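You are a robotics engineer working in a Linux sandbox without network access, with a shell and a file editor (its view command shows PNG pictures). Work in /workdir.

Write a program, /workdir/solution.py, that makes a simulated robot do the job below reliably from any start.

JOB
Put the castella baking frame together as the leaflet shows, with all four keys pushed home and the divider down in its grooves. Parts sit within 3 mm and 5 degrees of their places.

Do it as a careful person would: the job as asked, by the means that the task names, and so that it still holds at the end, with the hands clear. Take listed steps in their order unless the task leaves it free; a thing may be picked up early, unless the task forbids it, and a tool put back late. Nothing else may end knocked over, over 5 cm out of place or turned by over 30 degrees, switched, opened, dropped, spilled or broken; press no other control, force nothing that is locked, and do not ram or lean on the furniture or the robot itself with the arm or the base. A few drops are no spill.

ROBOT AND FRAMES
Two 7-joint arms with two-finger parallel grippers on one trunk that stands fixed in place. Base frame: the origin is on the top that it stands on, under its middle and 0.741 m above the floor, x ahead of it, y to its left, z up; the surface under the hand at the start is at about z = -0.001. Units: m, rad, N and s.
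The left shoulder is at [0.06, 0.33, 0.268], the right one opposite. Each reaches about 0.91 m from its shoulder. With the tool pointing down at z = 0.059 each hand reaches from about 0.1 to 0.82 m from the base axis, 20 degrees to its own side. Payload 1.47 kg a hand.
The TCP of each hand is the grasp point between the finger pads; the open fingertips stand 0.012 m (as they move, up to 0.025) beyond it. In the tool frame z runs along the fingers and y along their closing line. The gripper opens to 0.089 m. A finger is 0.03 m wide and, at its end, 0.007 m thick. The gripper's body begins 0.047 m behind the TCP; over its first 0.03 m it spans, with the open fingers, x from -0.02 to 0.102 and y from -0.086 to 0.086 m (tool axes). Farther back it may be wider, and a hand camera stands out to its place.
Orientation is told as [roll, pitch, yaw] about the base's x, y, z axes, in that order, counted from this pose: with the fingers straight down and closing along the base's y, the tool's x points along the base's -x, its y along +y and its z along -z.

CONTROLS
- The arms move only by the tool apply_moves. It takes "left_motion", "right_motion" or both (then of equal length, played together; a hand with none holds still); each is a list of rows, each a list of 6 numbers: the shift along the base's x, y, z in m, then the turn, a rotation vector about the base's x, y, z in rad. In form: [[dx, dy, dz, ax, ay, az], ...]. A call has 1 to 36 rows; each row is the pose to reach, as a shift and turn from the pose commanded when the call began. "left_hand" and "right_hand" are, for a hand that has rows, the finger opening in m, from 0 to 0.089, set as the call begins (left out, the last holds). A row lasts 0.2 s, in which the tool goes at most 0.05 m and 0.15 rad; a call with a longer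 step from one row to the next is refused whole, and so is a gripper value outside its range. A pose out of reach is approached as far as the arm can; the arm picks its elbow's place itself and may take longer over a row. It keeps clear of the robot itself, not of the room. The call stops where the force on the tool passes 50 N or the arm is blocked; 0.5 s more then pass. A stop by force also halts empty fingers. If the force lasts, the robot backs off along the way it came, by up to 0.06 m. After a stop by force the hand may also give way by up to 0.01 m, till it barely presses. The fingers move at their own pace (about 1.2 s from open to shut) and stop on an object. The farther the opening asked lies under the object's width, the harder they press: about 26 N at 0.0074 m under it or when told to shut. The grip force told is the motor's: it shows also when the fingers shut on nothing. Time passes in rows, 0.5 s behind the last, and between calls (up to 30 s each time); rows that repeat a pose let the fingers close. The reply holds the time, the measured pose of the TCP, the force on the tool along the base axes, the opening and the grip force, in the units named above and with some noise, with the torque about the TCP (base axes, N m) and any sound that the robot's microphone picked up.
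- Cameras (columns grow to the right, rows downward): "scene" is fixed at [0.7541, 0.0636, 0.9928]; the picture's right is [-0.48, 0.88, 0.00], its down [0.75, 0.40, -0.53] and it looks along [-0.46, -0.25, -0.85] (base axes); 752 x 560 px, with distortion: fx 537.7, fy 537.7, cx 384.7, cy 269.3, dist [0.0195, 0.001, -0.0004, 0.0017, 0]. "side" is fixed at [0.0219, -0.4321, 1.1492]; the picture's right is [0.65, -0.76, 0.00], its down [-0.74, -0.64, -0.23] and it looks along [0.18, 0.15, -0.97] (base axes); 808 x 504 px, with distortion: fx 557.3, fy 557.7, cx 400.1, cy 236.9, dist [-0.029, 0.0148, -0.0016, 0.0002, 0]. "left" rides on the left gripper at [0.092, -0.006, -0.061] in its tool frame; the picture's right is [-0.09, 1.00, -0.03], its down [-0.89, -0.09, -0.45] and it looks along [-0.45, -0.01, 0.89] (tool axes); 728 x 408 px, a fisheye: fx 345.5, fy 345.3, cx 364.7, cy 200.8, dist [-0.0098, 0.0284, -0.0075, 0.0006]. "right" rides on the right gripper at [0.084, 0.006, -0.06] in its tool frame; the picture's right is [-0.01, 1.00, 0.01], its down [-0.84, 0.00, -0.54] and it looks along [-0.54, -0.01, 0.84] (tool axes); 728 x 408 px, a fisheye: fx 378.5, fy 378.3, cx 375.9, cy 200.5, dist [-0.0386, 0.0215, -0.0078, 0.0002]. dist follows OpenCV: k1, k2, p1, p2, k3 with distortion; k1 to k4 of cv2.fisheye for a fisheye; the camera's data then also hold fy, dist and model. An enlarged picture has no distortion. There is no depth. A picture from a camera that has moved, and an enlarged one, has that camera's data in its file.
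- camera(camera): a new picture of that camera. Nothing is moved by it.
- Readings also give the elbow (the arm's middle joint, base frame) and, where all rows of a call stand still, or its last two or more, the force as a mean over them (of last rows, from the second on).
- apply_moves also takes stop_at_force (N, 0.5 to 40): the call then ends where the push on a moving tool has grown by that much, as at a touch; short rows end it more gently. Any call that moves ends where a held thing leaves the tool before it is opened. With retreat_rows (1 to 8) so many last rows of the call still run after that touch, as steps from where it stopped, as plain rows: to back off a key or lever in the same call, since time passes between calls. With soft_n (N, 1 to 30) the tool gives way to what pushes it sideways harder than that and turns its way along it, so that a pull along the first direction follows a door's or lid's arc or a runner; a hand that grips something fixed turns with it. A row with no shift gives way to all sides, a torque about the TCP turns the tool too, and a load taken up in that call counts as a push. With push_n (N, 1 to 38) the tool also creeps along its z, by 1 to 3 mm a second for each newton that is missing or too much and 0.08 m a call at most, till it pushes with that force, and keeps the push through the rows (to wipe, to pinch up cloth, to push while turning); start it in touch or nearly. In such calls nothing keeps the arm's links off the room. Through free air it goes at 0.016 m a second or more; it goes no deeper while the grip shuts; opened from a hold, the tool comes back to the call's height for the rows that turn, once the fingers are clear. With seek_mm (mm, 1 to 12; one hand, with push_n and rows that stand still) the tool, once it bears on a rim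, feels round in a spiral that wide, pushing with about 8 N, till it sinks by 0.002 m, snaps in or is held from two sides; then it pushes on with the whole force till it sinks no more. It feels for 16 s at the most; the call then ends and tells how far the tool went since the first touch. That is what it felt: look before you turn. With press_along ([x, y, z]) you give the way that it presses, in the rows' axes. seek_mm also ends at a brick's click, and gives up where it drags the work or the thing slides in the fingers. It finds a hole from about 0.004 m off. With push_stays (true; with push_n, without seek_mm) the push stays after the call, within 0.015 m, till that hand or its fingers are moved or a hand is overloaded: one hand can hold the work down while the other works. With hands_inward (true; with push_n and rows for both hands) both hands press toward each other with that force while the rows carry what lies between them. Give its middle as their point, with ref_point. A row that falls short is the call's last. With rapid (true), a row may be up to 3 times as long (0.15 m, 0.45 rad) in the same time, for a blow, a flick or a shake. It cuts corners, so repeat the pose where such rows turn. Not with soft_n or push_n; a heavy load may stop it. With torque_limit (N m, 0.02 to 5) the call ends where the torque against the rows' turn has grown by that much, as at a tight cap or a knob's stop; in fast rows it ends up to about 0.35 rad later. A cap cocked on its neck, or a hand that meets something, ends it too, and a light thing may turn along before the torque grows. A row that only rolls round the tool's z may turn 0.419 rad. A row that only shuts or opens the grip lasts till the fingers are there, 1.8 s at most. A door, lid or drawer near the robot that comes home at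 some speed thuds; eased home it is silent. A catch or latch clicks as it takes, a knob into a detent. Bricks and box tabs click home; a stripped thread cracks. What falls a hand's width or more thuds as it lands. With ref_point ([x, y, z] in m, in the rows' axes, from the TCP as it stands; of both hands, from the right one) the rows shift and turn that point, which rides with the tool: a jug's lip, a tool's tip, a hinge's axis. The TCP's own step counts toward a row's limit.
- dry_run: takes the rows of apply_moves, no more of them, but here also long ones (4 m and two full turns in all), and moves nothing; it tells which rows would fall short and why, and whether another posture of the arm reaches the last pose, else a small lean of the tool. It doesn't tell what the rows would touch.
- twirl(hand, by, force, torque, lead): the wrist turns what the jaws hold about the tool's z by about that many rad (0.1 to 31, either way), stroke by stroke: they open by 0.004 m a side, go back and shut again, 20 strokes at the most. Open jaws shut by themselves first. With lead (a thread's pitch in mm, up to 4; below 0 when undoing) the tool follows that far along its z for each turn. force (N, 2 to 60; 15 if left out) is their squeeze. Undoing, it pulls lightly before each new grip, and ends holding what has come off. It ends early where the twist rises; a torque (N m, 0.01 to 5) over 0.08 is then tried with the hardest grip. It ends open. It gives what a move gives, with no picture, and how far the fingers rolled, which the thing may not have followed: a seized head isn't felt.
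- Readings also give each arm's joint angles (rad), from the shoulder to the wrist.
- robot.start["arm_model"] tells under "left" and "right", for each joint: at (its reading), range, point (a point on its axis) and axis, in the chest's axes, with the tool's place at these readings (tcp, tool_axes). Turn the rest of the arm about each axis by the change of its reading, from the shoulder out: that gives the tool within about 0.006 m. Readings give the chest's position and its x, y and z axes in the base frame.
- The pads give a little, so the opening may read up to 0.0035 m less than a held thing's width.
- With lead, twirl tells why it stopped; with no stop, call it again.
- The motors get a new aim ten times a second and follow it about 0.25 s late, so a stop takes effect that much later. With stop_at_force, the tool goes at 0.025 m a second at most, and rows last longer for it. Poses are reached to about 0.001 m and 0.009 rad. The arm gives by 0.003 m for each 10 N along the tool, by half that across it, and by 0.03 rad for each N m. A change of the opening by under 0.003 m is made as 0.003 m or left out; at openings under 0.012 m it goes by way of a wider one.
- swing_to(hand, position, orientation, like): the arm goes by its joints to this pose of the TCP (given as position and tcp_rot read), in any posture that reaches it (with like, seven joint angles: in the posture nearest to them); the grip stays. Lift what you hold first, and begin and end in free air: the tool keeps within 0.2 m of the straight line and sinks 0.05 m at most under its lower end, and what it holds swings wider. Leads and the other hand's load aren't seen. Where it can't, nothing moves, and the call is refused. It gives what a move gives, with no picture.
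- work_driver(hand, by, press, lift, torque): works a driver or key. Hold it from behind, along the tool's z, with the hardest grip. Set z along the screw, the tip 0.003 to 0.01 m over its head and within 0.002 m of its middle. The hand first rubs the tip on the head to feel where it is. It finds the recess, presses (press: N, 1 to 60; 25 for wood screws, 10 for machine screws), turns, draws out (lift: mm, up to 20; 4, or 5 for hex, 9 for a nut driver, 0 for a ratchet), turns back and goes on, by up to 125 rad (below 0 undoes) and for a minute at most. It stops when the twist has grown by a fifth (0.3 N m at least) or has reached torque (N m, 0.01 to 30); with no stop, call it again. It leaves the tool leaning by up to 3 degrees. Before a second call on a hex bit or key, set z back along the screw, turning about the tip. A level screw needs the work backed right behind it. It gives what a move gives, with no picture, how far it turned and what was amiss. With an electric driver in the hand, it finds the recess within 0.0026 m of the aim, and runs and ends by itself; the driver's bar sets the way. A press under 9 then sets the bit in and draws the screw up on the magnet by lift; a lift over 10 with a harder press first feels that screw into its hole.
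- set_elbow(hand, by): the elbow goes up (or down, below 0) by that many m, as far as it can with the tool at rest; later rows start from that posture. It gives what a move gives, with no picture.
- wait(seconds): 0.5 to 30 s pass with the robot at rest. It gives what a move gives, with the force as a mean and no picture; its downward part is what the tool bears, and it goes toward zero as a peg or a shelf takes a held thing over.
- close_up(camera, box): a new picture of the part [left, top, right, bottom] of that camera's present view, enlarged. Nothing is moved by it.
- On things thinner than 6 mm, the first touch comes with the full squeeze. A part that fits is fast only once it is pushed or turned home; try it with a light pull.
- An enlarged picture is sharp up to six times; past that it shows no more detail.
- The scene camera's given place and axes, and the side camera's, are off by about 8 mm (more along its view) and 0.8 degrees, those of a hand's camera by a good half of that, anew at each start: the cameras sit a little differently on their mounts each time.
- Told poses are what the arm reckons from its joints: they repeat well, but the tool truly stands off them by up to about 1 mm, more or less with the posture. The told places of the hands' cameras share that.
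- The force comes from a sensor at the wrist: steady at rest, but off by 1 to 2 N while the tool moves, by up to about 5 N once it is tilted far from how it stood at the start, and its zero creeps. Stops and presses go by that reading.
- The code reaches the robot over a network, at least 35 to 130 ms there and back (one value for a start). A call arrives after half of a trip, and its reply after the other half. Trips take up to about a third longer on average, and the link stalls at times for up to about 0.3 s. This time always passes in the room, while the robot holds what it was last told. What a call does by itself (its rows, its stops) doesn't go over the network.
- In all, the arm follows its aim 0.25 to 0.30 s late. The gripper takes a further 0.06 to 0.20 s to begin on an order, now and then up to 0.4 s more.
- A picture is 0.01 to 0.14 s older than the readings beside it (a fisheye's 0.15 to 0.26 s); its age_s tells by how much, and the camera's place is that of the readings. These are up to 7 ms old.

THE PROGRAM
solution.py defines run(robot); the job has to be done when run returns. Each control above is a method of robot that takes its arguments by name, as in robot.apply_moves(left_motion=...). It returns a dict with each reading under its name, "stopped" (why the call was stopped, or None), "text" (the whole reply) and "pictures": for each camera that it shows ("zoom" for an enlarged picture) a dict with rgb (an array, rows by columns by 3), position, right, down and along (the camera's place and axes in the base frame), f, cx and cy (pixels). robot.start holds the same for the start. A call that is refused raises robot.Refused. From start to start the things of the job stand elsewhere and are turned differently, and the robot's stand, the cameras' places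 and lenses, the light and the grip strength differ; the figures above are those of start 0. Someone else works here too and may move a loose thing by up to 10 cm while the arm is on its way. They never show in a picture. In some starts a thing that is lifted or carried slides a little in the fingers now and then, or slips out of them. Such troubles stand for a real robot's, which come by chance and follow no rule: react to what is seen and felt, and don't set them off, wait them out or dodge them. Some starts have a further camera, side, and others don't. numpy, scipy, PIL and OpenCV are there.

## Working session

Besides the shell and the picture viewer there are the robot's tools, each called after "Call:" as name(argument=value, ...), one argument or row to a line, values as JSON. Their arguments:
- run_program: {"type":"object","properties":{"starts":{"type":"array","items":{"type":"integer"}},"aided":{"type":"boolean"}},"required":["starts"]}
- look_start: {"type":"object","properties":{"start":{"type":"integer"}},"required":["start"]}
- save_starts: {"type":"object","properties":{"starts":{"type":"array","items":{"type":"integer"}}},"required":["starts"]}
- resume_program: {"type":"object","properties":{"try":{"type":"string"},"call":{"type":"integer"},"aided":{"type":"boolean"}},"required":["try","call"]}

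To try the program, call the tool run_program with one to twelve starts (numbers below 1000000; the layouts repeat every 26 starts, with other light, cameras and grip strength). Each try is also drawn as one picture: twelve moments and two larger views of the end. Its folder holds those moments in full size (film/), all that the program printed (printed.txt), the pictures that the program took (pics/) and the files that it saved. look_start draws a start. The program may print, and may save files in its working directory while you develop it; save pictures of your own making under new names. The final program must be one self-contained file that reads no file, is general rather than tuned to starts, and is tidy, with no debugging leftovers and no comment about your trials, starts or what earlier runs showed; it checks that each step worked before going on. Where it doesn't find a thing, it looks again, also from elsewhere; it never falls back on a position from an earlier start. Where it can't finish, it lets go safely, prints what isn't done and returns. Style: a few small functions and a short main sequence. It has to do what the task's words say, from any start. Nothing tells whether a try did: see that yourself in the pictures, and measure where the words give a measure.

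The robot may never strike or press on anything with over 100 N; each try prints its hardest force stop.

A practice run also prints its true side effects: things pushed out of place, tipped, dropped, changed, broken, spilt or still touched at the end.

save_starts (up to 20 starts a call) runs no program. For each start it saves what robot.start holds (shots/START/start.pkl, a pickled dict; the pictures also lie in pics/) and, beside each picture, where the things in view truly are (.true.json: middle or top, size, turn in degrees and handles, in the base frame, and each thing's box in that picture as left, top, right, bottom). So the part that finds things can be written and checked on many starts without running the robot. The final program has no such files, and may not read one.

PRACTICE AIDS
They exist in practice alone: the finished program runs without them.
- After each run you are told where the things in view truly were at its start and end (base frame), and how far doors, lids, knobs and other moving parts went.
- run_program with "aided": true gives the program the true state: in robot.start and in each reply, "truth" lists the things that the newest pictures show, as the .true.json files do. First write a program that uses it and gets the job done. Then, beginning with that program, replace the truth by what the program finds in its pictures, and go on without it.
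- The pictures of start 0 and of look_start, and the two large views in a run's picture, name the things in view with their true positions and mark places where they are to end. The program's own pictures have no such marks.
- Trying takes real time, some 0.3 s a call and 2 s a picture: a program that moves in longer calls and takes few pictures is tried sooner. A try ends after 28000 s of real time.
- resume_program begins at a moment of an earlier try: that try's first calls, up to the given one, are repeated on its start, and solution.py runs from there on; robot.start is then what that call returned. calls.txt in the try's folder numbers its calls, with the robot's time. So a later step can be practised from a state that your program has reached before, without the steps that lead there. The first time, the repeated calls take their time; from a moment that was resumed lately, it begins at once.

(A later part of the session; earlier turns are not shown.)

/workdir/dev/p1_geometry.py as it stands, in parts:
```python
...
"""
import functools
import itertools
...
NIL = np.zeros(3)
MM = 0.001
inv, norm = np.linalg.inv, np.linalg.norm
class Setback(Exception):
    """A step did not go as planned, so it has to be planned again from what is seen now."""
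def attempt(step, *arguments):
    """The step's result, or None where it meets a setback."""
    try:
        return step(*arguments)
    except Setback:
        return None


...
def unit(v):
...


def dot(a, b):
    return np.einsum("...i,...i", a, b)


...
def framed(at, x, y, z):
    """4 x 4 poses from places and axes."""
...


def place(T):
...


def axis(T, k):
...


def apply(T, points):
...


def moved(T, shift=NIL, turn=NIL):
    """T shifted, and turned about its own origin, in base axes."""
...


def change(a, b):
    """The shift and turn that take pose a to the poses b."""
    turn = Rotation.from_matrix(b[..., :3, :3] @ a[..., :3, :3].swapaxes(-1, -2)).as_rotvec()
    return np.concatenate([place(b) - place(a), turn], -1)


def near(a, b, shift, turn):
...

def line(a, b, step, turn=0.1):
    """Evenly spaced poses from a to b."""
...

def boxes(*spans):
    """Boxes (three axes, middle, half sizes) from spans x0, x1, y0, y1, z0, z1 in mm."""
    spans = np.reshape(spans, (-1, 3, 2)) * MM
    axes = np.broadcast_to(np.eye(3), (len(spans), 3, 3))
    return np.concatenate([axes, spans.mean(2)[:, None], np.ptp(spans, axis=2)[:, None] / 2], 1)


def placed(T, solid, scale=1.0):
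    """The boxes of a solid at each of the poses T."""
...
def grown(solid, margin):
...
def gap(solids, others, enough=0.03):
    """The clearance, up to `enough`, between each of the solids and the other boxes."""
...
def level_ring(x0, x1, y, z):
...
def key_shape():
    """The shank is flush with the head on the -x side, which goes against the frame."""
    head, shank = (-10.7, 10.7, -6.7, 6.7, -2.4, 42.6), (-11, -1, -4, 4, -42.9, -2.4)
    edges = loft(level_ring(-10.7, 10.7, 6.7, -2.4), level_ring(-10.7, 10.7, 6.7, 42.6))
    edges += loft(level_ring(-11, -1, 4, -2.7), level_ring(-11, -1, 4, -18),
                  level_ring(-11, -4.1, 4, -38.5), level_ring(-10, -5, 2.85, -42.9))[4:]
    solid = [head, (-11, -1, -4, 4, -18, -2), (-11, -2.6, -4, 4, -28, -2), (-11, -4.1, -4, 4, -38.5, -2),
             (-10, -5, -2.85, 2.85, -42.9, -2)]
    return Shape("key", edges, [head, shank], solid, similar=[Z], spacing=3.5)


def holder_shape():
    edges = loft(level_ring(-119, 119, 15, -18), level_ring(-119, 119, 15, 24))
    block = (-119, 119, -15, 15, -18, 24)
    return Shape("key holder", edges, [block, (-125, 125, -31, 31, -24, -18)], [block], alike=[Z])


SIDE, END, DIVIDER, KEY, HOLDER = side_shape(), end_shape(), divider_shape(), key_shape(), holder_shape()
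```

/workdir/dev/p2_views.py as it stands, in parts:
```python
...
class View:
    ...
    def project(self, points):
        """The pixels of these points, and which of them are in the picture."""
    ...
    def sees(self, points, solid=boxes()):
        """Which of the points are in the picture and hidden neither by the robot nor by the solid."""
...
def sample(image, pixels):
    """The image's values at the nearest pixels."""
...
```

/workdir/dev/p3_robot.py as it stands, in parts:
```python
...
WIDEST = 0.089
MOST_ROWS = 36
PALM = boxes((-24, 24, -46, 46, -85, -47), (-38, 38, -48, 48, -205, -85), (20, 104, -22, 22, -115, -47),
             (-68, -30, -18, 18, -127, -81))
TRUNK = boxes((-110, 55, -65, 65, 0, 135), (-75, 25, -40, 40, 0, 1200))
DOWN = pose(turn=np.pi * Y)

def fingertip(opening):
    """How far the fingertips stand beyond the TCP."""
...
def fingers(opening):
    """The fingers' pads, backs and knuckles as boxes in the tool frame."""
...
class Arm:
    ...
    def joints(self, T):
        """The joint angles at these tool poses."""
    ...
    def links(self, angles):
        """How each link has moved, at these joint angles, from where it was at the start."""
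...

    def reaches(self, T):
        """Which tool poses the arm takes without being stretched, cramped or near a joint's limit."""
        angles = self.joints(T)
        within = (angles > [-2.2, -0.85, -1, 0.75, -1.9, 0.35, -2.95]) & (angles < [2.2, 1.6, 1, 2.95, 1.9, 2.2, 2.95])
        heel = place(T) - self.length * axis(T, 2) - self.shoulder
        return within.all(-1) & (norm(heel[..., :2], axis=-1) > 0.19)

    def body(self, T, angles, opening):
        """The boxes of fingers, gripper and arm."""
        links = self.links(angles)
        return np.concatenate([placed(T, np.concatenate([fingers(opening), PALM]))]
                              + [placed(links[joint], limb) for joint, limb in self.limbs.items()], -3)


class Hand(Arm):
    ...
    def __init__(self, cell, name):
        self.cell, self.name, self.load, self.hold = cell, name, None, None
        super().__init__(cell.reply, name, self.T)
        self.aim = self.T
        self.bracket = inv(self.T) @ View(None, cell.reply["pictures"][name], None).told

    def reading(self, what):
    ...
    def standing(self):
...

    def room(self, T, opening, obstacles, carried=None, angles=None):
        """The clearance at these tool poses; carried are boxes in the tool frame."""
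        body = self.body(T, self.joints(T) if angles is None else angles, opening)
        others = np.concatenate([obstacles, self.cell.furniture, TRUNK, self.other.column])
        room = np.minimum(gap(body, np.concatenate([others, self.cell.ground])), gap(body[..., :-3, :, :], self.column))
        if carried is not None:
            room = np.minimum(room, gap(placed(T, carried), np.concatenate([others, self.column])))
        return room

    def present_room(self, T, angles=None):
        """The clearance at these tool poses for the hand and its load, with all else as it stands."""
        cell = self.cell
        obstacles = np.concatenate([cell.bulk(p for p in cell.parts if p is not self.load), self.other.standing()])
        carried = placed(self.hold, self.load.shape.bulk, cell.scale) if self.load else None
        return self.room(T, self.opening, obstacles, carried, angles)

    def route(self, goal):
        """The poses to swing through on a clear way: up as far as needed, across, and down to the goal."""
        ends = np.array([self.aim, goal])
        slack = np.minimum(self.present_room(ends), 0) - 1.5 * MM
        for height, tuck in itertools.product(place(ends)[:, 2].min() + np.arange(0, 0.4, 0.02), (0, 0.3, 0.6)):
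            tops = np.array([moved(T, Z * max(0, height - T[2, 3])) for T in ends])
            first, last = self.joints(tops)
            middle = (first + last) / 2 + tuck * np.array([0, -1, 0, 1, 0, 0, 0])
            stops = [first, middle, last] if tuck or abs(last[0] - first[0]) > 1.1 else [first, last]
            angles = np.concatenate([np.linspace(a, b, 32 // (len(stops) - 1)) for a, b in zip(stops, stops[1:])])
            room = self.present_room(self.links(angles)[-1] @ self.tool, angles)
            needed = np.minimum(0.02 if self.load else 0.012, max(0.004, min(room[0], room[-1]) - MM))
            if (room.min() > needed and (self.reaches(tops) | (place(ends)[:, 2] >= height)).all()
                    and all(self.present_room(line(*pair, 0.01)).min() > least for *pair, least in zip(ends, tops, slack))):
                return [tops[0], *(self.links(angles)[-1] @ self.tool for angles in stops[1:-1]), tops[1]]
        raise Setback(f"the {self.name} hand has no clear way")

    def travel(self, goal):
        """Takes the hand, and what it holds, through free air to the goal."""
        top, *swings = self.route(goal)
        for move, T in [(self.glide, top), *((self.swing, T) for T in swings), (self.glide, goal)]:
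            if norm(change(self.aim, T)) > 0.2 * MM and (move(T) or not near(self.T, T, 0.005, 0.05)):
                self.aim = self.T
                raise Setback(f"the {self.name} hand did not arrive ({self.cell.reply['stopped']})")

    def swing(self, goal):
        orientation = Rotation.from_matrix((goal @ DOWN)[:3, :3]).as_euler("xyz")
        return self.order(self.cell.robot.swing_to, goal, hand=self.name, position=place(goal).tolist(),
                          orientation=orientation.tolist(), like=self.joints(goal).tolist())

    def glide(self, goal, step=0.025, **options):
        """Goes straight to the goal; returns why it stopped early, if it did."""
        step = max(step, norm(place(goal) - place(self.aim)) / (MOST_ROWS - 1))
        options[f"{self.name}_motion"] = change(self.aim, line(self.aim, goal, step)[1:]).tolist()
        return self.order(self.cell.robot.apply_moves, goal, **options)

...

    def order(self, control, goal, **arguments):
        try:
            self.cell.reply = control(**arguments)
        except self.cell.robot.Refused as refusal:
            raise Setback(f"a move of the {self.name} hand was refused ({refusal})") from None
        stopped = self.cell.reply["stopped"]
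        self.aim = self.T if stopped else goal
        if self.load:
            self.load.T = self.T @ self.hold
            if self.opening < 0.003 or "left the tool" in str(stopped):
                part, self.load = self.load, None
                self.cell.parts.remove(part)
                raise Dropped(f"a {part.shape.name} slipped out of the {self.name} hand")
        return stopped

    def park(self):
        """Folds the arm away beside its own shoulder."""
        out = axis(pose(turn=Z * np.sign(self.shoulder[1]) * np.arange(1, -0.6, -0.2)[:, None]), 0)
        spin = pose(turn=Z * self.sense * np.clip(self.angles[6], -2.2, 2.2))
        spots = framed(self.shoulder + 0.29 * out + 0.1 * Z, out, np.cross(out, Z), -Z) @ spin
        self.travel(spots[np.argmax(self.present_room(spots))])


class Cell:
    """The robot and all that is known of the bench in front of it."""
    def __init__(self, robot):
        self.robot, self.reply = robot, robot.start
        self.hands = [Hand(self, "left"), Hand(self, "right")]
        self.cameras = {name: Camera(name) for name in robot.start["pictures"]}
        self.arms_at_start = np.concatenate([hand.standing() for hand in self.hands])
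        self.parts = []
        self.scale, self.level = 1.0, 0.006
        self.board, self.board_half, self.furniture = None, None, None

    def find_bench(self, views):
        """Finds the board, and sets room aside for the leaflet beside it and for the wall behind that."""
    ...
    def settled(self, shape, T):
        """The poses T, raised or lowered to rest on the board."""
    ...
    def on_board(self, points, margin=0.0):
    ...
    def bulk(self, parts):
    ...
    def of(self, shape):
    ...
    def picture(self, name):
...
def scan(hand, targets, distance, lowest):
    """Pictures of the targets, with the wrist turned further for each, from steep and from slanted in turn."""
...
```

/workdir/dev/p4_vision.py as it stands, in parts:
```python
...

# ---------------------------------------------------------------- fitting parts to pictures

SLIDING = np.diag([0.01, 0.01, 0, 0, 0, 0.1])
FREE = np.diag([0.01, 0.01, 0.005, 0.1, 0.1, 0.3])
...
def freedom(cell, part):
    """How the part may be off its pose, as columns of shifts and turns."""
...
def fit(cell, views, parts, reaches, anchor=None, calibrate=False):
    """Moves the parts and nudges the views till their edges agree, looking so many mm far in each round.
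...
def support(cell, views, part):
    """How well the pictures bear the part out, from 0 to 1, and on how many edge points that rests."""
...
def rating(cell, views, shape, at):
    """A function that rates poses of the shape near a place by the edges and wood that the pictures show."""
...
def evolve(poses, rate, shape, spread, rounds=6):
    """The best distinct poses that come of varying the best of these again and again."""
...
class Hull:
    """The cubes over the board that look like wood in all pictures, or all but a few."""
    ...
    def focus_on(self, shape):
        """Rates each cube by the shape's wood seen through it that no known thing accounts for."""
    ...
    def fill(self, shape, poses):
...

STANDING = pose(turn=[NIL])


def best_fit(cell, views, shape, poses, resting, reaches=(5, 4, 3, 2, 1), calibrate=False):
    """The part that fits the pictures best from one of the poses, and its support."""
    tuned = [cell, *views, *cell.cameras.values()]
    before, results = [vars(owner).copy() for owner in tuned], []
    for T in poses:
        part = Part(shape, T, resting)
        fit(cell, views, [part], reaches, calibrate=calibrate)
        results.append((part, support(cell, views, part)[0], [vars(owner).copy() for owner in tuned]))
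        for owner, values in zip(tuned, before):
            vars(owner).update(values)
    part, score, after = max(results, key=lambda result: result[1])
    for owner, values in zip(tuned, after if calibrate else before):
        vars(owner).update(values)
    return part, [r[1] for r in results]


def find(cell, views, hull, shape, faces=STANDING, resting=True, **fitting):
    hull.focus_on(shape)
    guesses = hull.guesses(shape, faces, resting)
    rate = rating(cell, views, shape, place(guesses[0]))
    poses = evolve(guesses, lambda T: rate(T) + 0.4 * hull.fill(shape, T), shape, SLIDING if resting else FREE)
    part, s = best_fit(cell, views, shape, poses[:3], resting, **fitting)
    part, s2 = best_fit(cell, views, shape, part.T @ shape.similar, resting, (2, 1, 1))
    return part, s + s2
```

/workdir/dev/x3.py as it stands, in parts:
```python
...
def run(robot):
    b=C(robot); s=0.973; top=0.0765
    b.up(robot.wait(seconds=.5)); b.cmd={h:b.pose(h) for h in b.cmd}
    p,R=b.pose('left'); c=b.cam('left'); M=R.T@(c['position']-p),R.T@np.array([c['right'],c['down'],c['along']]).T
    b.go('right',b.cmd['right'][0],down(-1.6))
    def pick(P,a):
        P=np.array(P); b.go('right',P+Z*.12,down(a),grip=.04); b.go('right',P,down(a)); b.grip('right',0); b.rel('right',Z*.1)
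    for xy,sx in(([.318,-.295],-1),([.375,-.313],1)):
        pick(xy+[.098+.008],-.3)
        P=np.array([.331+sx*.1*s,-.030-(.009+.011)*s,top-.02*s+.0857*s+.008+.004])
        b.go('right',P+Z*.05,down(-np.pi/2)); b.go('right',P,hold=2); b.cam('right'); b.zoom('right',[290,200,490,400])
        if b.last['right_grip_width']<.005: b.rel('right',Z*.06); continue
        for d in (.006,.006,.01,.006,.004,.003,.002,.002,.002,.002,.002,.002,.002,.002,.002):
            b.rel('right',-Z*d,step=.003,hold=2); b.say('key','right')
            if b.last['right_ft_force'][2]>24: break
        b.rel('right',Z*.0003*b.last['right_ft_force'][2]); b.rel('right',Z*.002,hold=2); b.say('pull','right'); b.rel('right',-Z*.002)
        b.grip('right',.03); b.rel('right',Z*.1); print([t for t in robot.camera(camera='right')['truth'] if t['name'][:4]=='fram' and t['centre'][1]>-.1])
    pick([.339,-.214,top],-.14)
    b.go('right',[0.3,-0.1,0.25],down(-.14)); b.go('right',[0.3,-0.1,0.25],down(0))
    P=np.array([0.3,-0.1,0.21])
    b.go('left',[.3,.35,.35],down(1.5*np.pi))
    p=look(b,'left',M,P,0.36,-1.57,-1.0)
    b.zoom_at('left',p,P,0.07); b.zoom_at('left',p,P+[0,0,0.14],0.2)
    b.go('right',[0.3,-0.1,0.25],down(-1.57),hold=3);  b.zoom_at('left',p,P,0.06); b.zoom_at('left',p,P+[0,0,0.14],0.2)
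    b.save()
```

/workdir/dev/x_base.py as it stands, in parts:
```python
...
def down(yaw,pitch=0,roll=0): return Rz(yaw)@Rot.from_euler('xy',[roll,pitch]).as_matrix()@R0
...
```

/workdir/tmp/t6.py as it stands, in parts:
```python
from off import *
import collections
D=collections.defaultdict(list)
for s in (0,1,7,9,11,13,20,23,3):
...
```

```bash
cd /workdir; python - <<'E'
p='/workdir/dev/p1_geometry.py'; s=open(p).read()
s=s.replace("level_ring(-119, 119, 15, -18), level_ring(-119, 119, 15, 24)","level_ring(-119, 119, 14.2, -19.5), level_ring(-119, 119, 14.2, 24.2)").replace("(-119, 119, -15, 15, -18, 24)","(-119, 119, -14.2, 14.2, -19.5, 24)")
s=s.replace("(-10.7, 10.7, -6.7, 6.7, -2.4, 42.6)","(-10.7, 10.7, -6.5, 6.5, -2, 42.6)").replace("level_ring(-10.7, 10.7, 6.7, -2.4), level_ring(-10.7, 10.7, 6.7, 42.6)","level_ring(-10.7, 10.7, 6.5, -2), level_ring(-10.7, 10.7, 6.5, 42.6)")
s=s.replace('''    turn = Rotation.from_matrix(b[..., :3, :3] @ a[..., :3, :3].swapaxes(-1, -2)).as_rotvec()
    return np.concatenate([place(b) - place(a), turn], -1)
''','''    turn = b[..., :3, :3] @ a[..., :3, :3].swapaxes(-1, -2)
    turn = Rotation.from_matrix(turn.reshape(-1, 3, 3)).as_rotvec().reshape(turn.shape[:-1])
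    return np.concatenate([place(b) - place(a), turn], -1)
''')
s=s.replace('''def boxes(*spans):''','''def choices(*values):
    """Every combination of the values, as one column for each kind."""
    return [column.reshape(-1, 1) for column in np.meshgrid(*values)]


def boxes(*spans):''')
open(p,'w').write(s)

p='/workdir/dev/p3_robot.py'; s=open(p).read()
a=s.index('    def room(self, T, opening, obstacles'); b=s.index('    def swing(self')
s=s[:a]+'''    def room(self, T, opening, obstacles, carried=None, angles=None):
        """The clearance at these tool poses; carried are boxes in the tool frame."""
        body = self.body(T, self.joints(T) if angles is None else angles, opening)
        others = np.concatenate([obstacles, self.cell.furniture, self.cell.ground, TRUNK, self.other.column])
        room = np.minimum(gap(body, others), gap(body[..., :-3, :, :], self.column))
        if carried is not None:
            room = np.minimum(room, gap(placed(T, carried), np.concatenate([others, self.column])))
        return room

    def present_room(self, T, angles=None, sway=0.0):
        """The clearance at these tool poses for the hand and its load, with all else as it stands."""
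        cell = self.cell
        obstacles = np.concatenate([cell.bulk(p for p in cell.parts if p is not self.load), self.other.standing()])
        carried = grown(placed(self.hold, self.load.shape.bulk, cell.scale), sway) if self.load else None
        return self.room(T, self.opening, obstacles, carried, angles)

    def route(self, goal):
        """The poses to go through on a clear way to the goal: up as far as needed, across and down."""
        ends = np.array([self.aim, goal])
        slack = np.minimum(self.present_room(ends), 0) - 2 * MM
        for margin, height in itertools.product((0.012, 0.003), place(ends)[:, 2].min() + RISES):
            tops = moved(ends, Z * (height - place(ends)[:, 2:]).clip(0))
            if (self.present_room(tops, sway=0.012).min() < margin or not self.reaches(tops, 0.1).all() or any(
                    self.present_room(line(*pair, 0.01)).min() < least for *pair, least in zip(ends, tops, slack))):
                continue
            first, last = self.joints(tops)
            for tuck in (0, 0.3, 0.6):
                middle = (first + last) / 2 + tuck * np.array([0, -1, 0, 1, 0, 0, 0])
                stops = [first, middle, last] if tuck or abs(last[0] - first[0]) > 1.1 else [first, last]
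                angles = np.concatenate([np.linspace(a, b, 40 // (len(stops) - 1)) for a, b in zip(stops, stops[1:])])
                if self.present_room(self.tool_at(angles), angles, sway=0.012).min() > margin - MM:
                    return [tops[0], *map(self.tool_at, stops[1:-1]), tops[1]]
        raise Setback(f"the {self.name} hand has no clear way")

    def travel(self, goal, insist=True):
        """Takes the hand, and what it holds, through free air to the goal; an idle other hand makes way."""
        route = attempt(self.route, goal)
        if not route and insist and not self.other.load:
            self.other.park()
        top, *swings = route or self.route(goal)
        for move, T in [(self.glide, top), *((self.swing, T) for T in swings), (self.glide, goal)]:
            move = self.glide if near(self.aim, T, 0.03, 0.15) else move
            if not near(self.aim, T, 0.3 * MM, 0.003) and (move(T) or not near(self.T, T, 0.005, 0.05)):
                self.aim = self.T
                raise Setback(f"the {self.name} hand did not arrive ({self.cell.reply['stopped']})")

'''+s[b:]
s=s.replace("MOST_ROWS = 36\n","MOST_ROWS = 36\nRISES = np.array([0, 15, 30, 45, 60, 80, 100, 120, 150, 190, 240, 300, 360]) * MM\n")
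a=s.index('    def reaches(self, T)'); b=s.index('    def body(self')
s=s[:a]+'''    def tool_at(self, angles):
        return self.links(angles)[-1] @ self.tool

    def reaches(self, T, leeway=0.0):
        """Which tool poses the arm takes without being stretched, cramped or near a joint's limit."""
        angles, heel = self.joints(T), place(T) - self.length * axis(T, 2) - self.shoulder
        within = (angles > JOINT_RANGE[0] - leeway) & (angles < JOINT_RANGE[1] + leeway)
        return within.all(-1) & (norm(heel[..., :2], axis=-1) > 0.19 - leeway / 4)

'''+s[b:]
s=s.replace("DOWN = pose","JOINT_RANGE = np.array([[-2.2, -0.85, -1, 0.75, -1.9, 0.35, -2.93], [2.2, 1.6, 1, 2.95, 1.9, 2.2, 2.93]])\nDOWN = pose")
s=s.replace("not self.reaches(tops, 0.1).all() or any(","not self.reaches(tops[place(ends)[:, 2] < height], 0.1).all() or any(")
s=s.replace('''        self.travel(spots[np.argmax(self.present_room(spots))])
''','''        if self.nest is None or not near(self.aim, self.nest, MM, 0.01):
            self.travel(spots[np.argmax(self.room(spots, WIDEST, boxes()))], insist=False)
            self.nest, self.parked = self.aim, self.standing()
''')
s=s.replace("        self.aim = self.T\n        self.bracket","        self.aim, self.nest, self.parked = self.T, None, self.column\n        self.bracket")
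s=s.replace('''        self.parts = []
''','''        self.parts, self.base, self.setbacks = [], None, 0
''')
open(p,'w').write(s)

p='/workdir/dev/p4_vision.py'; s=open(p).read()
s=s.replace("    return part, [r[1] for r in results]\n","    return part, score\n")
s=s.replace("STANDING = pose(turn=[NIL])\n\n\n","")
s=s.replace("SLIDING = np.diag","""CERTAIN = 0.6       # the support at which a part counts as seen
STANDING = pose(turn=[NIL])
LYING = pose(turn=[X * np.pi / 2, -X * np.pi / 2])
SLIDING = np.diag""")
a=s.index('def find(cell')
s=s[:a]+'''def find(cell, views, hull, shape, **fitting):
    """The likeliest part of this shape among the wood that no known part accounts for, and its support."""
    if shape is KEY:
        stances = (STANDING, False), (np.concatenate([LYING, pose(turn=[Y * np.pi / 2, -Y * np.pi / 2])]), False)
    else:
        stances = (STANDING, True), (LYING, True), (np.concatenate([STANDING, LYING]), False)
    hull.focus_on(shape)
    best = None, -1
    for faces, resting in (*stances, (pose(turn=Rotation.random(2000, 0).as_rotvec()), False)):
        guesses = hull.guesses(shape, faces, resting)
        rate = rating(cell, views, shape, place(guesses[0]))
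        poses = evolve(guesses, lambda T: rate(T) + 0.4 * hull.fill(shape, T), shape, SLIDING if resting else FREE)
        part, _ = best_fit(cell, views, shape, poses[:3], resting, **fitting)
        best = max(best, best_fit(cell, views, shape, part.T @ shape.similar, resting, (2, 1, 1)), key=lambda r: r[1])
        if best[1] > CERTAIN + 0.05 or fitting:
            break
    return best


# ---------------------------------------------------------------- looking

KIT = [SIDE, SIDE, HOLDER, END, END, DIVIDER, KEY, KEY, KEY, KEY]


def overview(cell, count):
    """Pictures of the whole board from both hands and from the fixed cameras."""
    views = []
    for hand in cell.hands:
        hand.other.park()
        spots = np.linspace(-0.36, 0.36, count)[:, None] * X + cell.rng.normal(0, 0.02, (count, 3)) + 0.04 * Z
        views += scan(hand, apply(cell.board, spots), 0.34, 0.28)
    cell.hands[-1].park()
    return views + [cell.picture(name) for name in cell.cameras if name not in ("left", "right")]


def inspect(cell, spot, count):
    """Close pictures of a spot from both hands."""
    views = []
    for hand in cell.hands:
        hand.other.park()
        views += scan(hand, [spot] * count, 0.2, cell.level + 0.16)
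    return views


def calibrate(cell):
    """Finds the board, and learns the cameras' errors and the parts' size from one long side."""
    views = overview(cell, 5)
    cell.find_bench(views)
    cell.parts, cell.scale, cell.level = [], 1.0, cell.board[2, 3]
    for camera in cell.cameras.values():
        camera.error = np.zeros(6)
    side, score = find(cell, views, Hull(cell, views, 7), SIDE, reaches=(14, 12, 10, 8, 6, 5, 4, 3, 2, 2), calibrate=True)
    if score < CERTAIN:
        raise Setback("no long side is in sight")
    cell.parts = [side]
    take_stock(cell, views)
    middle = np.mean([hand.shoulder for hand in cell.hands], 0) + 0.35 * X
    views += inspect(cell, min((place(part.T) for part in cell.parts), key=lambda at: norm(at - middle)), 4)
    fit(cell, views, cell.parts, (4, 3, 2, 2, 1, 1), calibrate=True)
    cell.calibrated = True


def take_stock(cell, views):
    """Searches the pictures for the parts that are not known, and looks closer where they leave doubt."""
    hull = Hull(cell, views, 3 if cell.calibrated else 5)
    for k, shape in enumerate(KIT):
        if len(cell.of(shape)) <= KIT[:k].count(shape):
            part, score = find(cell, views, hull, shape)
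            if score < CERTAIN:
                views += inspect(cell, place(part.T), 2)
                hull = Hull(cell, views, 3)
                part, score = find(cell, views, hull, shape)
            note("found", shape.name, place(part.T), part.T[2, :3], score)
            if score < CERTAIN:
                raise Setback(f"a {shape.name} is nowhere to be seen")
            cell.parts.append(part)
            if not cell.calibrated and shape is not KEY:
                fit(cell, views, cell.parts, (6, 4, 3, 2), calibrate=True)
                hull = Hull(cell, views, 3) if shape is HOLDER else hull


def refresh(cell, views, parts):
    """Fits the parts anew, and forgets those that are no longer there."""
    for part in parts:
        cell.parts.remove(part)
        found, score = best_fit(cell, views, part.shape, [part.T], part.resting)
        note("refresh", part.shape.name, change(part.T, found.T) / MM, score)
        if score > CERTAIN:
            part.T = found.T
            cell.parts.append(part)


def survey(cell):
    """Finds out where every part is."""
    if not cell.calibrated:
        return calibrate(cell)
    views = overview(cell, 4)
    refresh(cell, views, list(cell.parts))
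    take_stock(cell, views)


def look(hand, parts):
    """Measures these parts, and the one in the hand, with the hand's camera; sees that nothing else has moved."""
    cell, load = hand.cell, hand.load
    view = cell.picture(hand.name)
    if load and not load.resting:
        guesses = moved(load.T, *np.split(cell.rng.normal(size=(300, 6)) @ freedom(cell, load).T, 2, 1))
        guesses = (guesses[:, None] @ load.shape.similar).reshape(-1, 4, 4)
        guesses = evolve(guesses, rating(cell, [view], load.shape, place(load.T)), load.shape, freedom(cell, load))
        trials = []
        for k, load.T in enumerate([*(load.T @ load.shape.similar), *guesses[:2]]):
            fit(cell, [view], [load], (3, 2, 1, 1), view)
            trials.append((support(cell, [view], load)[0] + 0.04 * (k == 0), load.T))
        note("in hand", [t[0] for t in trials])
        load.T = max(trials, key=lambda trial: trial[0])[1]
    parts = [part for part in cell.parts if part is load or part in parts and support(cell, [view], part)[1] > 25]
    before = [part.T for part in parts]
    fit(cell, [view], parts, (5, 4, 3, 2, 1, 1), view)
    record(cell, view, parts, before)
    if load:
        hand.hold = inv(moved(hand.T, view.error[:3])) @ load.T
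    for part in cell.parts:
        inside = apply(part.T, part.shape.inside * cell.scale)
        wood = sample(view.wood, view.project(inside[view.sees(inside, cell.furniture)])[0])
        if (support(cell, [view], part)[0] < 0.5) if part in parts else (1 - wood).sum() > 0.4 * len(inside):
            raise Setback(f"a {part.shape.name} is not where it was")
'''
open(p,'w').write(s)
p='/workdir/dev/p3_robot.py'; s=open(p).read()
s=s.replace("self.parts, self.base, self.setbacks = [], None, 0\n","self.parts, self.base, self.calibrated = [], None, False\n        self.rng, self.unrest = np.random.default_rng(0), 0.0\n")
open(p,'w').write(s)
E
cat > dev/p5_handling.py <<'E'
from p4_vision import *


# ---------------------------------------------------------------- gripping and carrying

HOVER = 0.065
Grasp = collections.namedtuple("Grasp", "approach hold width opening cost")


def grasps(cell, shape, T):
    """All ways to grip a part that lies at T, as one Grasp of arrays, the best first.

    approach is the open tool's pose in the part's frame, hold the part's pose in the shut tool's
    frame. They differ where the tool leans out to reach a plank, which then tips to the fingers.
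    """
    middle, half = shape.bulk[0, 3:] * cell.scale
    up, found = np.argmax(abs(T[2, :3])), []
    for across in (k for k in range(3) if k != up and half[k] < 0.04):
        y, z, width = np.eye(3)[across], -np.eye(3)[up] * np.sign(T[2, up]), 2 * half[across]
        extent = np.clip(half[3 - up - across] - 0.014, 0, 0.09)
        rolls = (0, 0.18, -0.18, 0.32, -0.32, 0.46, -0.46) if up == 2 else (0,)
        offset, pitch, share, roll, spare, flip = choices(
            np.linspace(-extent, extent, 1 + 2 * int(np.ceil(extent / 0.023))),
            (0, 0.3, -0.3, 0.55, -0.55, 0.8, -0.8), (0.95, 0.72, 0.5)[:3 if up == 2 else 1], rolls,
            (0.018, 0.011, 0.006), (0, np.pi))
        depth = np.minimum(share * half[2], 2 * half[up] - 2 * MM - 0.015 * np.sin(abs(pitch)))
        grip = (framed(middle - z * half[up], np.cross(y, z), y, z) @ pose(offset * X + depth * Z, pitch * Y)
                @ pose(-fingertip(width) * Z, flip * Z))
        opening = np.minimum(width + spare + 0.09 * abs(roll), WIDEST)
        cost = abs(offset) * 14 + abs(pitch) * 1.5 + abs(roll) * 8 + (1 - share) * 2.5 + 0.008 / spare + 60 * width
        found.append((pose(-0.004 * abs(roll) * z, roll * np.cross(y, z)) @ grip, inv(grip),
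                      np.full(len(grip), width), opening[:, 0], cost[:, 0]))
    if not found:
        raise Setback(f"the {shape.name} offers no grip")
    every = Grasp(*map(np.concatenate, zip(*found)))
    every.cost[:] += cell.rng.exponential(cell.unrest, len(every.cost))
    return pick(every, np.argsort(every.cost))


def pick(every, index):
    return Grasp(*(column[index] for column in every))


def within_reach(hand, tools):
    steep = tools[..., 2, 2] < -0.6
    steep[steep] = hand.reaches(tools[steep]) & hand.reaches(moved(tools[steep], HOVER * Z))
    return steep


def room_from_above(hand, tools, openings, obstacles):
    """The least clearance on the way straight down to each tool pose."""
    room = np.zeros(len(tools))
    for opening in np.unique(openings):
        ways = moved(tools[openings == opening, None], Z * np.c_[[0, 0.3, 0.6, 1]] * HOVER)
        room[openings == opening] = hand.room(ways, opening, obstacles).min(1)
    return room


def plan_carry(cell, part, goals, start=None):
    """A hand, a grasp and the index of a goal such that the part can be taken up and put there."""
    start = part.T if start is None else start
    every = grasps(cell, part.shape, start)
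    takes, puts = start @ every.approach, goals[:, None] @ inv(every.hold)
    others, plans = cell.bulk(p for p in cell.parts if p is not part), []
    for hand in cell.hands:
        obstacles = np.concatenate([others, hand.other.parked])
        usable = np.flatnonzero(within_reach(hand, takes))
        pairs = np.argwhere(within_reach(hand, puts[:, usable]).T)
        for first in range(0, len(pairs), 120):
            k, goal = usable[pairs[first:first + 120, 0]], pairs[first:first + 120, 1]
            room = room_from_above(hand, takes[k], every.opening[k],
                                   np.concatenate([obstacles, placed(start, part.shape.bulk, cell.scale)]))
            room = np.minimum(room, room_from_above(hand, puts[goal, k], every.opening[k], obstacles))
            cost = every.cost[k] + 0.003 / room.clip(1e-6, 0.01) + (1 + puts[goal, k, 2, 2])
            best = np.argmin(cost)
            if room[best] > 0.8 * MM:
                plans.append((cost[best], hand, pick(every, k[best]), goal[best]))
                break
    if not plans:
        raise Setback(f"neither hand can take the {part.shape.name} to its place")
    return min(plans, key=lambda plan: plan[0])[1:]


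def take(hand, part, grasp):
    """Looks at the part from just above, goes down around it and grips it."""
    hand.travel(moved(part.T @ grasp.approach, HOVER * Z))
    hand.set_opening(max(grasp.opening, 0.05) if hand.present_room(hand.aim) > 0.02 else grasp.opening)
    planned = part.T
    look(hand, [part])
    if not near(planned, part.T, 0.008, 0.2):
        raise Setback(f"the {part.shape.name} has been moved")
    tool = part.T @ grasp.approach
    hand.glide(moved(tool, HOVER * Z - 0.02 * Z), pause=2, opening=grasp.opening)
    if hand.glide(tool, stop_at_force=8):
        raise Setback(f"the fingers met something beside the {part.shape.name}")
    hand.set_opening(0)
    note("grip", part.shape.name, hand.opening, grasp.width, hand.reading("ft_force"))
    if not -0.0055 < hand.opening - grasp.width < 0.002:
        raise Setback(f"the fingers did not close on the {part.shape.name}")
    hand.load, hand.hold, part.T = part, grasp.hold, hand.T @ grasp.hold


def release(hand, opening):
    """Opens the fingers and draws them straight up."""
    hand.load = None
    hand.set_opening(opening)
    hand.glide(moved(hand.aim, 0.05 * Z), 0.015)


def lift(cell, part, goals):
    """Takes the part up in a grip that suits one of the goals; returns the hand, the grasp and that goal."""
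    hand, grasp, goal = plan_carry(cell, part, goals)
    note("lift", part.shape.name, hand.name, grasp.cost, grasp.opening, place(grasp.approach), axis(grasp.approach, 2))
    hand.other.park()
    take(hand, part, grasp)
    part.resting = False
    return hand, grasp, goals[goal]


def set_down(hand, goal, opening):
    """Stands the hand's load on the board."""
    part = hand.load
    hand.travel(moved(goal, 0.03 * Z) @ inv(hand.hold))
    look(hand, [])
    hand.glide(moved(goal, 0.012 * Z) @ inv(hand.hold), 0.01)
    hand.glide(goal @ inv(hand.hold), 0.002, stop_at_force=4)
    if not near(part.T, goal, 0.008, 0.1):
        raise Setback(f"something is under the {part.shape.name}")
    part.T, part.resting = goal, part.shape is not KEY
    release(hand, opening)


def carry(cell, part, goals):
    """Moves the part to one of these poses on the board."""
    hand, grasp, goal = lift(cell, part, (goals[:, None] @ part.shape.alike).reshape(-1, 4, 4))
    set_down(hand, goal, grasp.opening)


def press(cell, part, force):
    """Presses the part down with the tips of the shut fingers."""
    top = apply(part.T, (part.shape.bulk[0, 3:].T @ [[1], [0]]).T * cell.scale)[0] + Z * part.shape.bulk[0, 4, 2] * cell.scale
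    heading, lean, spin = choices(np.arange(0, 6.2, np.pi / 4), (0, 0.2, 0.4), np.arange(0, 6.2, np.pi / 4))
    tools = pose(top, heading * Z) @ pose(turn=lean * Y) @ DOWN @ pose(-fingertip(0) * Z, spin * Z)
    raised, plans = moved(tools, 0.012 * Z), []
    for hand in cell.hands:
        room = hand.room(raised, 0, np.concatenate([cell.bulk(cell.parts), hand.other.parked]))
        cost = 10 * lean[:, 0] + norm(change(hand.aim, tools), axis=1)
        plans += [(cost[k], hand, k) for k in np.flatnonzero(within_reach(hand, tools) & (room > 0.004))]
    if not plans:
        raise Setback(f"neither hand can press on the {part.shape.name}")
    _, hand, k = min(plans, key=lambda plan: plan[0])
    hand.travel(moved(tools[k], 0.03 * Z))
    hand.glide(moved(tools[k], 0.005 * Z), 0.005, opening=0)
    for _ in range(3):
        hand.glide(hand.aim, pause=8, push_n=force * (_ + 1) / 3)
        note("press", (place(hand.T) - place(tools[k])) / MM, hand.reading("ft_force"), cell.reply["text"][-300:] if "sound" in cell.reply["text"] else "")
        hand.aim = hand.T
    hand.glide(moved(tools[k], 0.04 * Z))
    return hand
E
cat > dev/p6_assembly.py <<'E'
from p5_handling import *


# ---------------------------------------------------------------- the frame

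class Seat:
    """Where a part belongs in the frame (mm and quarter turns), and from how far off it is slid there."""

    def __init__(self, shape, x, y, z, quarters, run=0):
        self.shape, self.at, self.turn, self.run = shape, np.array([x, y, z]) * MM, Z * quarters * np.pi / 2, run * MM

    def pose(self, cell, frame=None, out=0.0):
        frame = cell.base.T @ pose(0.064 * cell.scale * Y) if frame is None else frame
        return frame @ pose((self.at + out * self.run * Y) * cell.scale, self.turn)

    def facing(self, cell, part, out=0.0):
        """The seat's pose, turned the way round that the part is."""
        poses = self.pose(cell, out=out) @ self.shape.alike
        return poses[np.argmin(norm(change(poses, part.T), axis=1))]

    def holds(self, cell, sideways=0.0025, out=0.0025, up=0.002, turn=0.06):
        """The part that is this near the seat, if there is one."""
        for part in cell.of(self.shape):
            way = change(self.facing(cell, part), part.T)
            x, y, z = way[:3] @ cell.base.T[:3, :3]
            if abs(x) < sideways and -sideways < y < out and abs(z) < up and norm(way[3:]) < turn:
                return part
        return None

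    def zone(self, cell, frame=None):
        """The room that the part and the fingers beside it pass through."""
        half = abs(pose(turn=self.turn)[:3, :3]) @ self.shape.half
        low, high = (self.at - half) / MM - 16, (self.at + half + self.run * Y) / MM + 16
        return placed(MIDDLE.pose(cell, frame) @ pose(turn=-MIDDLE.turn), boxes(*np.c_[low, high]), cell.scale)


FIRST_SIDE, SECOND_SIDE = Seat(SIDE, 0, -64, 0, 0), Seat(SIDE, 0, 64, 0, 2, run=64)
ENDS = [Seat(END, x, 0, 0, 1, run=66) for x in (-100, 100)]
KEYS = [Seat(KEY, x, 84 * s, 17.4, s) for x, s in ((-100, -1), (100, 1), (100, -1), (-100, 1))]
MIDDLE = Seat(DIVIDER, 0, 0, 0, 1)
WALLS = [FIRST_SIDE, *ENDS, SECOND_SIDE]


def plan_joint(cell, seat, frame, start, obstacles):
    """Grasps for one hand to steady the first side while the other slides a part from `start` to its seat."""
    base, goal = FIRST_SIDE.pose(cell, frame), seat.pose(cell, frame)
    stroke = axis(base, 1) * dot(axis(base, 1), place(goal) - place(start))

    def usable(hand, shape, T, shifts):
        every = grasps(cell, shape, T)
        square = near(every.approach @ every.hold, np.eye(4), MM, 0.01) & (every.opening > every.width + 0.01)
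        every = pick(every, square)
        tools = moved((T @ every.approach)[:, None], shifts)
        kept = within_reach(hand, tools[:, :2]).all(1)
        for k in (0, 1):
            kept[kept] = room_from_above(hand, tools[kept, k], every.opening[kept], obstacles) > 0.003
        return pick(every, kept), hand.body(tools[kept], hand.joints(tools[kept]), 0.04)

    plans = []
    for worker in cell.hands:
        pushes, pushing = usable(worker, seat.shape, start, np.array([NIL, stroke, HOVER * Z, stroke + HOVER * Z]))
        stays, staying = usable(worker.other, SIDE, base, np.array([NIL, NIL]))
        lever = abs(place(stays.approach)[:, 0] - seat.at[0])
        for k in np.argsort(stays.cost + 14 * lever)[:150 if len(pushing) else 0]:
            room = gap(pushing[:150], staying[k, 0]).min(1)
            if room.max() > 0.018:
                j = np.argmax(room > 0.018)
                plans.append((pushes.cost[j] * 1.5 + stays.cost[k] + 14 * lever[k], worker, pick(pushes, j), pick(stays, k)))
                if pushes.cost[j] < pushes.cost[0] + 0.1:
                    break
    if not plans:
        raise Setback(f"the hands have no room to slide the {seat.shape.name} home")
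    return min(plans, key=lambda plan: plan[0])


def plan_site(cell):
    """The long side to begin with and the frame's pose: in reach of both hands, with the fewest parts to move."""
    x, y, quarter = choices(np.arange(-0.3, 0.3, 0.02), np.arange(-0.07, 0.071, 0.014), np.arange(4))
    sides, ends = cell.of(SIDE), cell.of(END)
    frames = cell.settled(SIDE, cell.board @ pose(x * X + y * Y, quarter * np.pi / 2 * Z))
    frames = np.concatenate([frames, [upright(side) @ pose(0.064 * cell.scale * Y) for side in sides]])
    feet = np.array([(x, y, 0) for x in (-115, 115) for y in (-80, 140)]) * MM * cell.scale
    zones = np.stack([seat.zone(cell, frames) for seat in WALLS], 1)
    fixed = np.concatenate([grown(cell.bulk(cell.of(HOLDER)), 0.02), TRUNK, *(hand.column for hand in cell.hands)])
    free = (cell.on_board(apply(frames, feet), 0.008).all(1) & (gap(zones, fixed) > 0).all(1)
            & (gap(zones, cell.furniture) > -0.008).all(1) & (frames[:, 2, 2] > 0.99))
    frames, zones = frames[free], zones[free]
    crossing = {part: gap(zones, cell.bulk([part])) < 0 for part in cell.parts}
    spans = np.array([norm((place(frames) - hand.shoulder)[:, :2], axis=1) for hand in cell.hands])
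    sites = []
    for (first, second), pair, order in itertools.product(*map(itertools.permutations, (sides, ends, (1, 2)))):
        turns = {part: k for k, part in enumerate((first, *pair, second))}
        moves = sum(crossing[part][:, [0, *order, 3][:turns.get(part, 4)]].any(1) for part in cell.parts)
        cost = moves + ~near(FIRST_SIDE.pose(cell, frames), upright(first), MM, 0.01) + 60 * ((spans - 0.47) ** 2).sum(0)
        sites += [(cost[k], k, first) for k in np.argsort(cost)[:60]]
    plans, tried = [], []
    for cost, k, first in sorted(sites, key=lambda site: site[0]):
        if len(plans) < 4 and not any(near(frames[k], frames[j], 0.045, 0.3) for j in tried):
            tried.append(k)
            if strain := attempt(rehearse, cell, frames[k]):
                plans.append((cost + 0.25 * strain, first, frames[k]))
            note("site", cost, strain, place(frames[k]), axis(frames[k], 1))
    if not plans:
        raise Setback("there is no place to build the frame")
    return min(plans, key=lambda plan: plan[0])[1:]


def rehearse(cell, frame):
    """How awkward it would be to build the frame at this pose."""
    for seat in KEYS:
        tools = moved(seat.pose(cell, frame) @ KEY.similar @ DOWN, 0.05 * Z)
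        if not any(within_reach(hand, tools).all() for hand in cell.hands):
            raise Setback("a key hole is out of reach")
    fixed = cell.bulk(cell.of(HOLDER) + cell.of(KEY))
    return sum(plan_joint(cell, seat, frame, seat.pose(cell, frame, 1), fixed)[0] for seat in WALLS[1:])


def upright(part):
    """The part's pose, taken the way round that has its z axis upward."""
    poses = part.T @ part.shape.alike
    return poses[np.argmax(poses[:, 2, 2])]


def make_room(cell, seat, frame, part):
    """Moves whatever else stands in the seat's zone to a free place on the board."""
    site = np.concatenate([wall.zone(cell, frame) for wall in (*WALLS, MIDDLE)])
    for other in loose(cell):
        if other is not part and gap(cell.bulk([other]), seat.zone(cell, frame)) < -0.003:
            x, y, turn = choices(np.arange(-0.42, 0.42, 0.015), np.arange(-0.15, 0.151, 0.015), np.arange(0, 6.2, np.pi / 12))
            spots = cell.settled(other.shape, cell.board @ pose(x * X + y * Y, turn * Z) @ stance(other))
            solids = placed(spots, other.shape.bulk, cell.scale)
            feet = apply(spots, np.array([[0.7], [-0.7]]) * other.shape.bulk[0, 4] * cell.scale)
            room = np.minimum(gap(solids, site) + 0.012, gap(solids, np.concatenate(
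                [cell.bulk(p for p in cell.parts if p is not other), cell.furniture, TRUNK])))
            spans = np.array([norm((place(spots) - hand.shoulder)[:, :2], axis=1) for hand in cell.hands])
            cost = norm(change(spots, other.T) * [1, 1, 1, 0, 0, 0.05], axis=1) - 10 * room + 3 * (spans.min(0) - 0.6).clip(0)
            free = np.flatnonzero((room > 0.012) & cell.on_board(feet, 0.012).all(1))
            if not len(free):
                raise Setback(f"there is no free place for the {other.shape.name}")
            carry(cell, other, spots[free[np.argsort(cost[free])][:60:5]])


def stance(part):
    """How the part is left on the board: planks on edge, keys on their side."""
    return LYING[0] if part.shape is KEY else STANDING[0]


def on_track(cell, seat):
    """The part that stands ready for its seat or is partly in it."""
    return cell.base and seat.holds(cell, sideways=0.014, out=seat.run * cell.scale + 0.02, turn=0.2)


def loose(cell):
    """The parts that are neither in the frame nor in the holder."""
    built = [on_track(cell, seat) for seat in WALLS]
    return [part for part in cell.parts if part not in built and part.shape is not HOLDER
            and not (part.shape is KEY and part.T[2, 2] > 0.9)]


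def lay_first_side(cell):
    """Step 1: one long side stands where there is room to build."""
    if cell.base in cell.parts:
        return
    cell.base = None
    side, frame = plan_site(cell)
    if not near(FIRST_SIDE.pose(cell, frame), upright(side), MM, 0.01):
        make_room(cell, FIRST_SIDE, frame, side)
        carry(cell, side, FIRST_SIDE.pose(cell, frame)[None])
    side.T, cell.base = upright(side), side


def join(cell, seats):
    """Steps 2 and 3: each part is stood in front of its seat and slid home."""
    while open_seats := [seat for seat in seats if not seat.holds(cell)]:
        def bother(choice):
            seat, part = choice
            return (sum(gap(cell.bulk([other]), seat.zone(cell)) < -0.003 for other in loose(cell) if other is not part)
                    + 3 * min(gap(cell.bulk([part]), wall.zone(cell)) for wall in open_seats))

        ready = [(seat, on_track(cell, seat)) for seat in open_seats if on_track(cell, seat)]
        spare = [part for part in loose(cell) if part.shape is seats[0].shape]
        seat, part = ready[0] if ready else min(itertools.product(open_seats, spare), key=bother)
        make_room(cell, seat, None, part)
        if not ready:
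            carry(cell, part, seat.pose(cell, out=1)[None])
        slide_home(cell, seat, part)


def slide_home(cell, seat, part):
    """One hand steadies the first side while the other slides the part along the board into its seat."""
    others = cell.bulk(p for p in cell.parts if p is not part)
    cost, hand, push, stay = plan_joint(cell, seat, None, part.T, others)
    note("joint", hand.name, cost, place(push.approach), axis(push.approach, 2), place(stay.approach), axis(stay.approach, 2))
    built = [p for p in (on_track(cell, wall) for wall in WALLS) if p]
    take(hand.other, cell.base, stay)
    take(hand, part, push)
    look(hand, built)
    goal, (along, outward) = seat.facing(cell, part), cell.base.T[:3, :2].T
    start = moved(goal, outward * dot(outward, place(part.T) - place(goal)))
    if seat is SECOND_SIDE:
        tips = [place(end.T) + axis(end.T, 0) * np.sign(dot(axis(end.T, 0), outward)) * 0.1 for end in cell.of(END)]
        start = moved(start, along * dot(along, np.mean(tips, 0) - place(start)))
        note("tips", norm(tips[0] - tips[1]) / cell.scale, dot(along, place(start) - place(goal)))
    grip = inv(part.T) @ hand.aim
    hand.glide(start @ grip, 0.004)
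    stopped = hand.glide(moved(goal, -0.0015 * outward) @ grip, 0.003, stop_at_force=9)
    note("slid", stopped, change(goal, part.T) / MM, hand.reading("ft_force"), hand.other.reading("ft_force"))
    hand.other.load = None
    hand.other.set_opening(stay.opening)
    release(hand, push.opening)
    release(hand.other, stay.opening)
    look(hand, built)
    if not seat.holds(cell):
        raise Setback(f"the {part.shape.name} did not go home")


def key_hole(cell, seat):
    """Where the key belongs, going by the tenon and the side that it sits between."""
    T = seat.pose(cell)
    end, side = (min(cell.of(shape), key=lambda part: norm(place(part.T) - place(T))) for shape in (END, SIDE))
    off_end, off_side = (dot(place(T) - place(part.T), axis(part.T, 1)) for part in (end, side))
    return moved(T, -off_end * axis(end.T, 1) - (off_side + 0.02 * cell.scale) * axis(side.T, 1))


def grooves(cell):
    """Where the divider belongs, going by the two grooves."""
    a, b = (place(side.T) for side in cell.of(SIDE))
    return framed((a + b) / 2, unit(b - a), np.cross(Z, unit(b - a)), Z)


def lower_into(hand, where, heights, leeway):
    """Lowers the load into the opening at where(), looking again at each of the heights above it."""
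    cell, part = hand.cell, hand.load

    def tool(height, aside):
        return where() @ pose(aside * X) @ moved(np.eye(4), where()[2, :3] * height * cell.scale) @ inv(hand.hold)

    for height in heights:
        if hand.glide(tool(height, leeway), 0.005, stop_at_force=5):
            raise Setback(f"the {part.shape.name} met something above its place")
        look(hand, cell.of(SIDE) + cell.of(END))
        note("aim", change(hand.T, tool(height, leeway)) / MM)
    hand.glide(tool(heights[-1], leeway))
    for height, step in ((heights[-1] - 0.014, 0.0015), (0.001, 0.003)):
        stopped = hand.glide(tool(height, leeway * (height > 0.01)), step, stop_at_force=6)
        note("lowered", stopped, change(where(), part.T) / MM, hand.reading("ft_force"))
        if stopped:
            break


def insert_keys(cell):
    """Step 4: the keys go down through the tenons, flat side to the frame, and are pressed home."""
    while open_seats := [seat for seat in KEYS if not seat.holds(cell, 0.008, 0.008, 0.035, 0.35)]:
        key = [key for key in cell.of(KEY) if all(key is not seat.holds(cell, 0.008, 0.008, 0.035, 0.35) for seat in KEYS)][0]
        hand, grasp, goal = lift(cell, key, np.array([key_hole(cell, seat) for seat in open_seats]))
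        hand.glide(moved(hand.aim, 0.06 * Z), 0.012)
        look(hand, [])
        tools = np.array([key_hole(cell, seat) for seat in open_seats]) @ inv(hand.hold)
        seat = open_seats[np.argmax(within_reach(hand, tools))]
        hand.travel(moved(key_hole(cell, seat), 0.09 * Z) @ inv(hand.hold))
        look(hand, cell.of(SIDE) + cell.of(END))
        hand.glide(key_hole(cell, seat) @ pose(0.07 * Z + 0.006 * X) @ inv(hand.hold))
        lower_into(hand, lambda: key_hole(cell, seat), (0.047,), 0.002)
        release(hand, grasp.opening)
        look(hand, cell.of(SIDE) + cell.of(END) + [key])
        look(press(cell, key, 36), cell.of(SIDE) + cell.of(END) + [key])
        note("key", change(key_hole(cell, seat), key.T) / MM)


def insert_divider(cell):
    """Step 5: the divider goes down its grooves."""
    divider = cell.of(DIVIDER)[0]
    if not MIDDLE.holds(cell):
        hand, grasp, goal = lift(cell, divider, grooves(cell) @ DIVIDER.alike)
        flip = inv(grooves(cell)) @ goal
        hand.travel(moved(goal, 0.1 * Z) @ inv(hand.hold))
        look(hand, cell.of(SIDE) + cell.of(END))
        lower_into(hand, lambda: grooves(cell) @ flip, (0.077,), 0)
        release(hand, grasp.opening)
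        look(hand, cell.of(SIDE) + cell.of(END) + [divider])
        look(press(cell, divider, 15), cell.of(SIDE) + cell.of(END) + [divider])
        note("divider", change(MIDDLE.facing(cell, divider), divider.T) / MM)


def run(robot):
    cell = Cell(robot)
    cell.find_bench([cell.view(name, picture) for name, picture in robot.start["pictures"].items()])
    survey(cell)
    lay_first_side(cell)
    join(cell, ENDS)
    join(cell, [SECOND_SIDE])
    insert_keys(cell)
    insert_divider(cell)
    for hand in cell.hands:
        hand.park()
E
python - <<'E'
p='/workdir/dev/p3_robot.py'; s=open(p).read()
a=s.index('    def glide(self'); b=s.index('    def order(self')
s=s[:a]+'''    def glide(self, goal, step=0.025, pause=0, opening=None, **options):
        """Goes straight to the goal and stays for `pause` rows; returns why it stopped early, if it did."""
        step = max(step, norm(place(goal) - place(self.aim)) / (MOST_ROWS - 1 - pause))
        rows = change(self.aim, line(self.aim, goal, step)[1:]).tolist()
        options[f"{self.name}_motion"] = rows + rows[-1:] * pause
        if opening is not None:
            options[f"{self.name}_hand"] = float(min(opening, WIDEST))
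        return self.order(self.cell.robot.apply_moves, goal, **options)

    def set_opening(self, opening):
        self.glide(self.aim, opening=opening)

'''+s[b:]
open(p,'w').write(s)
p='/workdir/dev/p1_geometry.py'; s=open(p).read()
s=s.replace("import functools","import collections\nimport functools"); open(p,'w').write(s)
E
```

```text
(no output)
```

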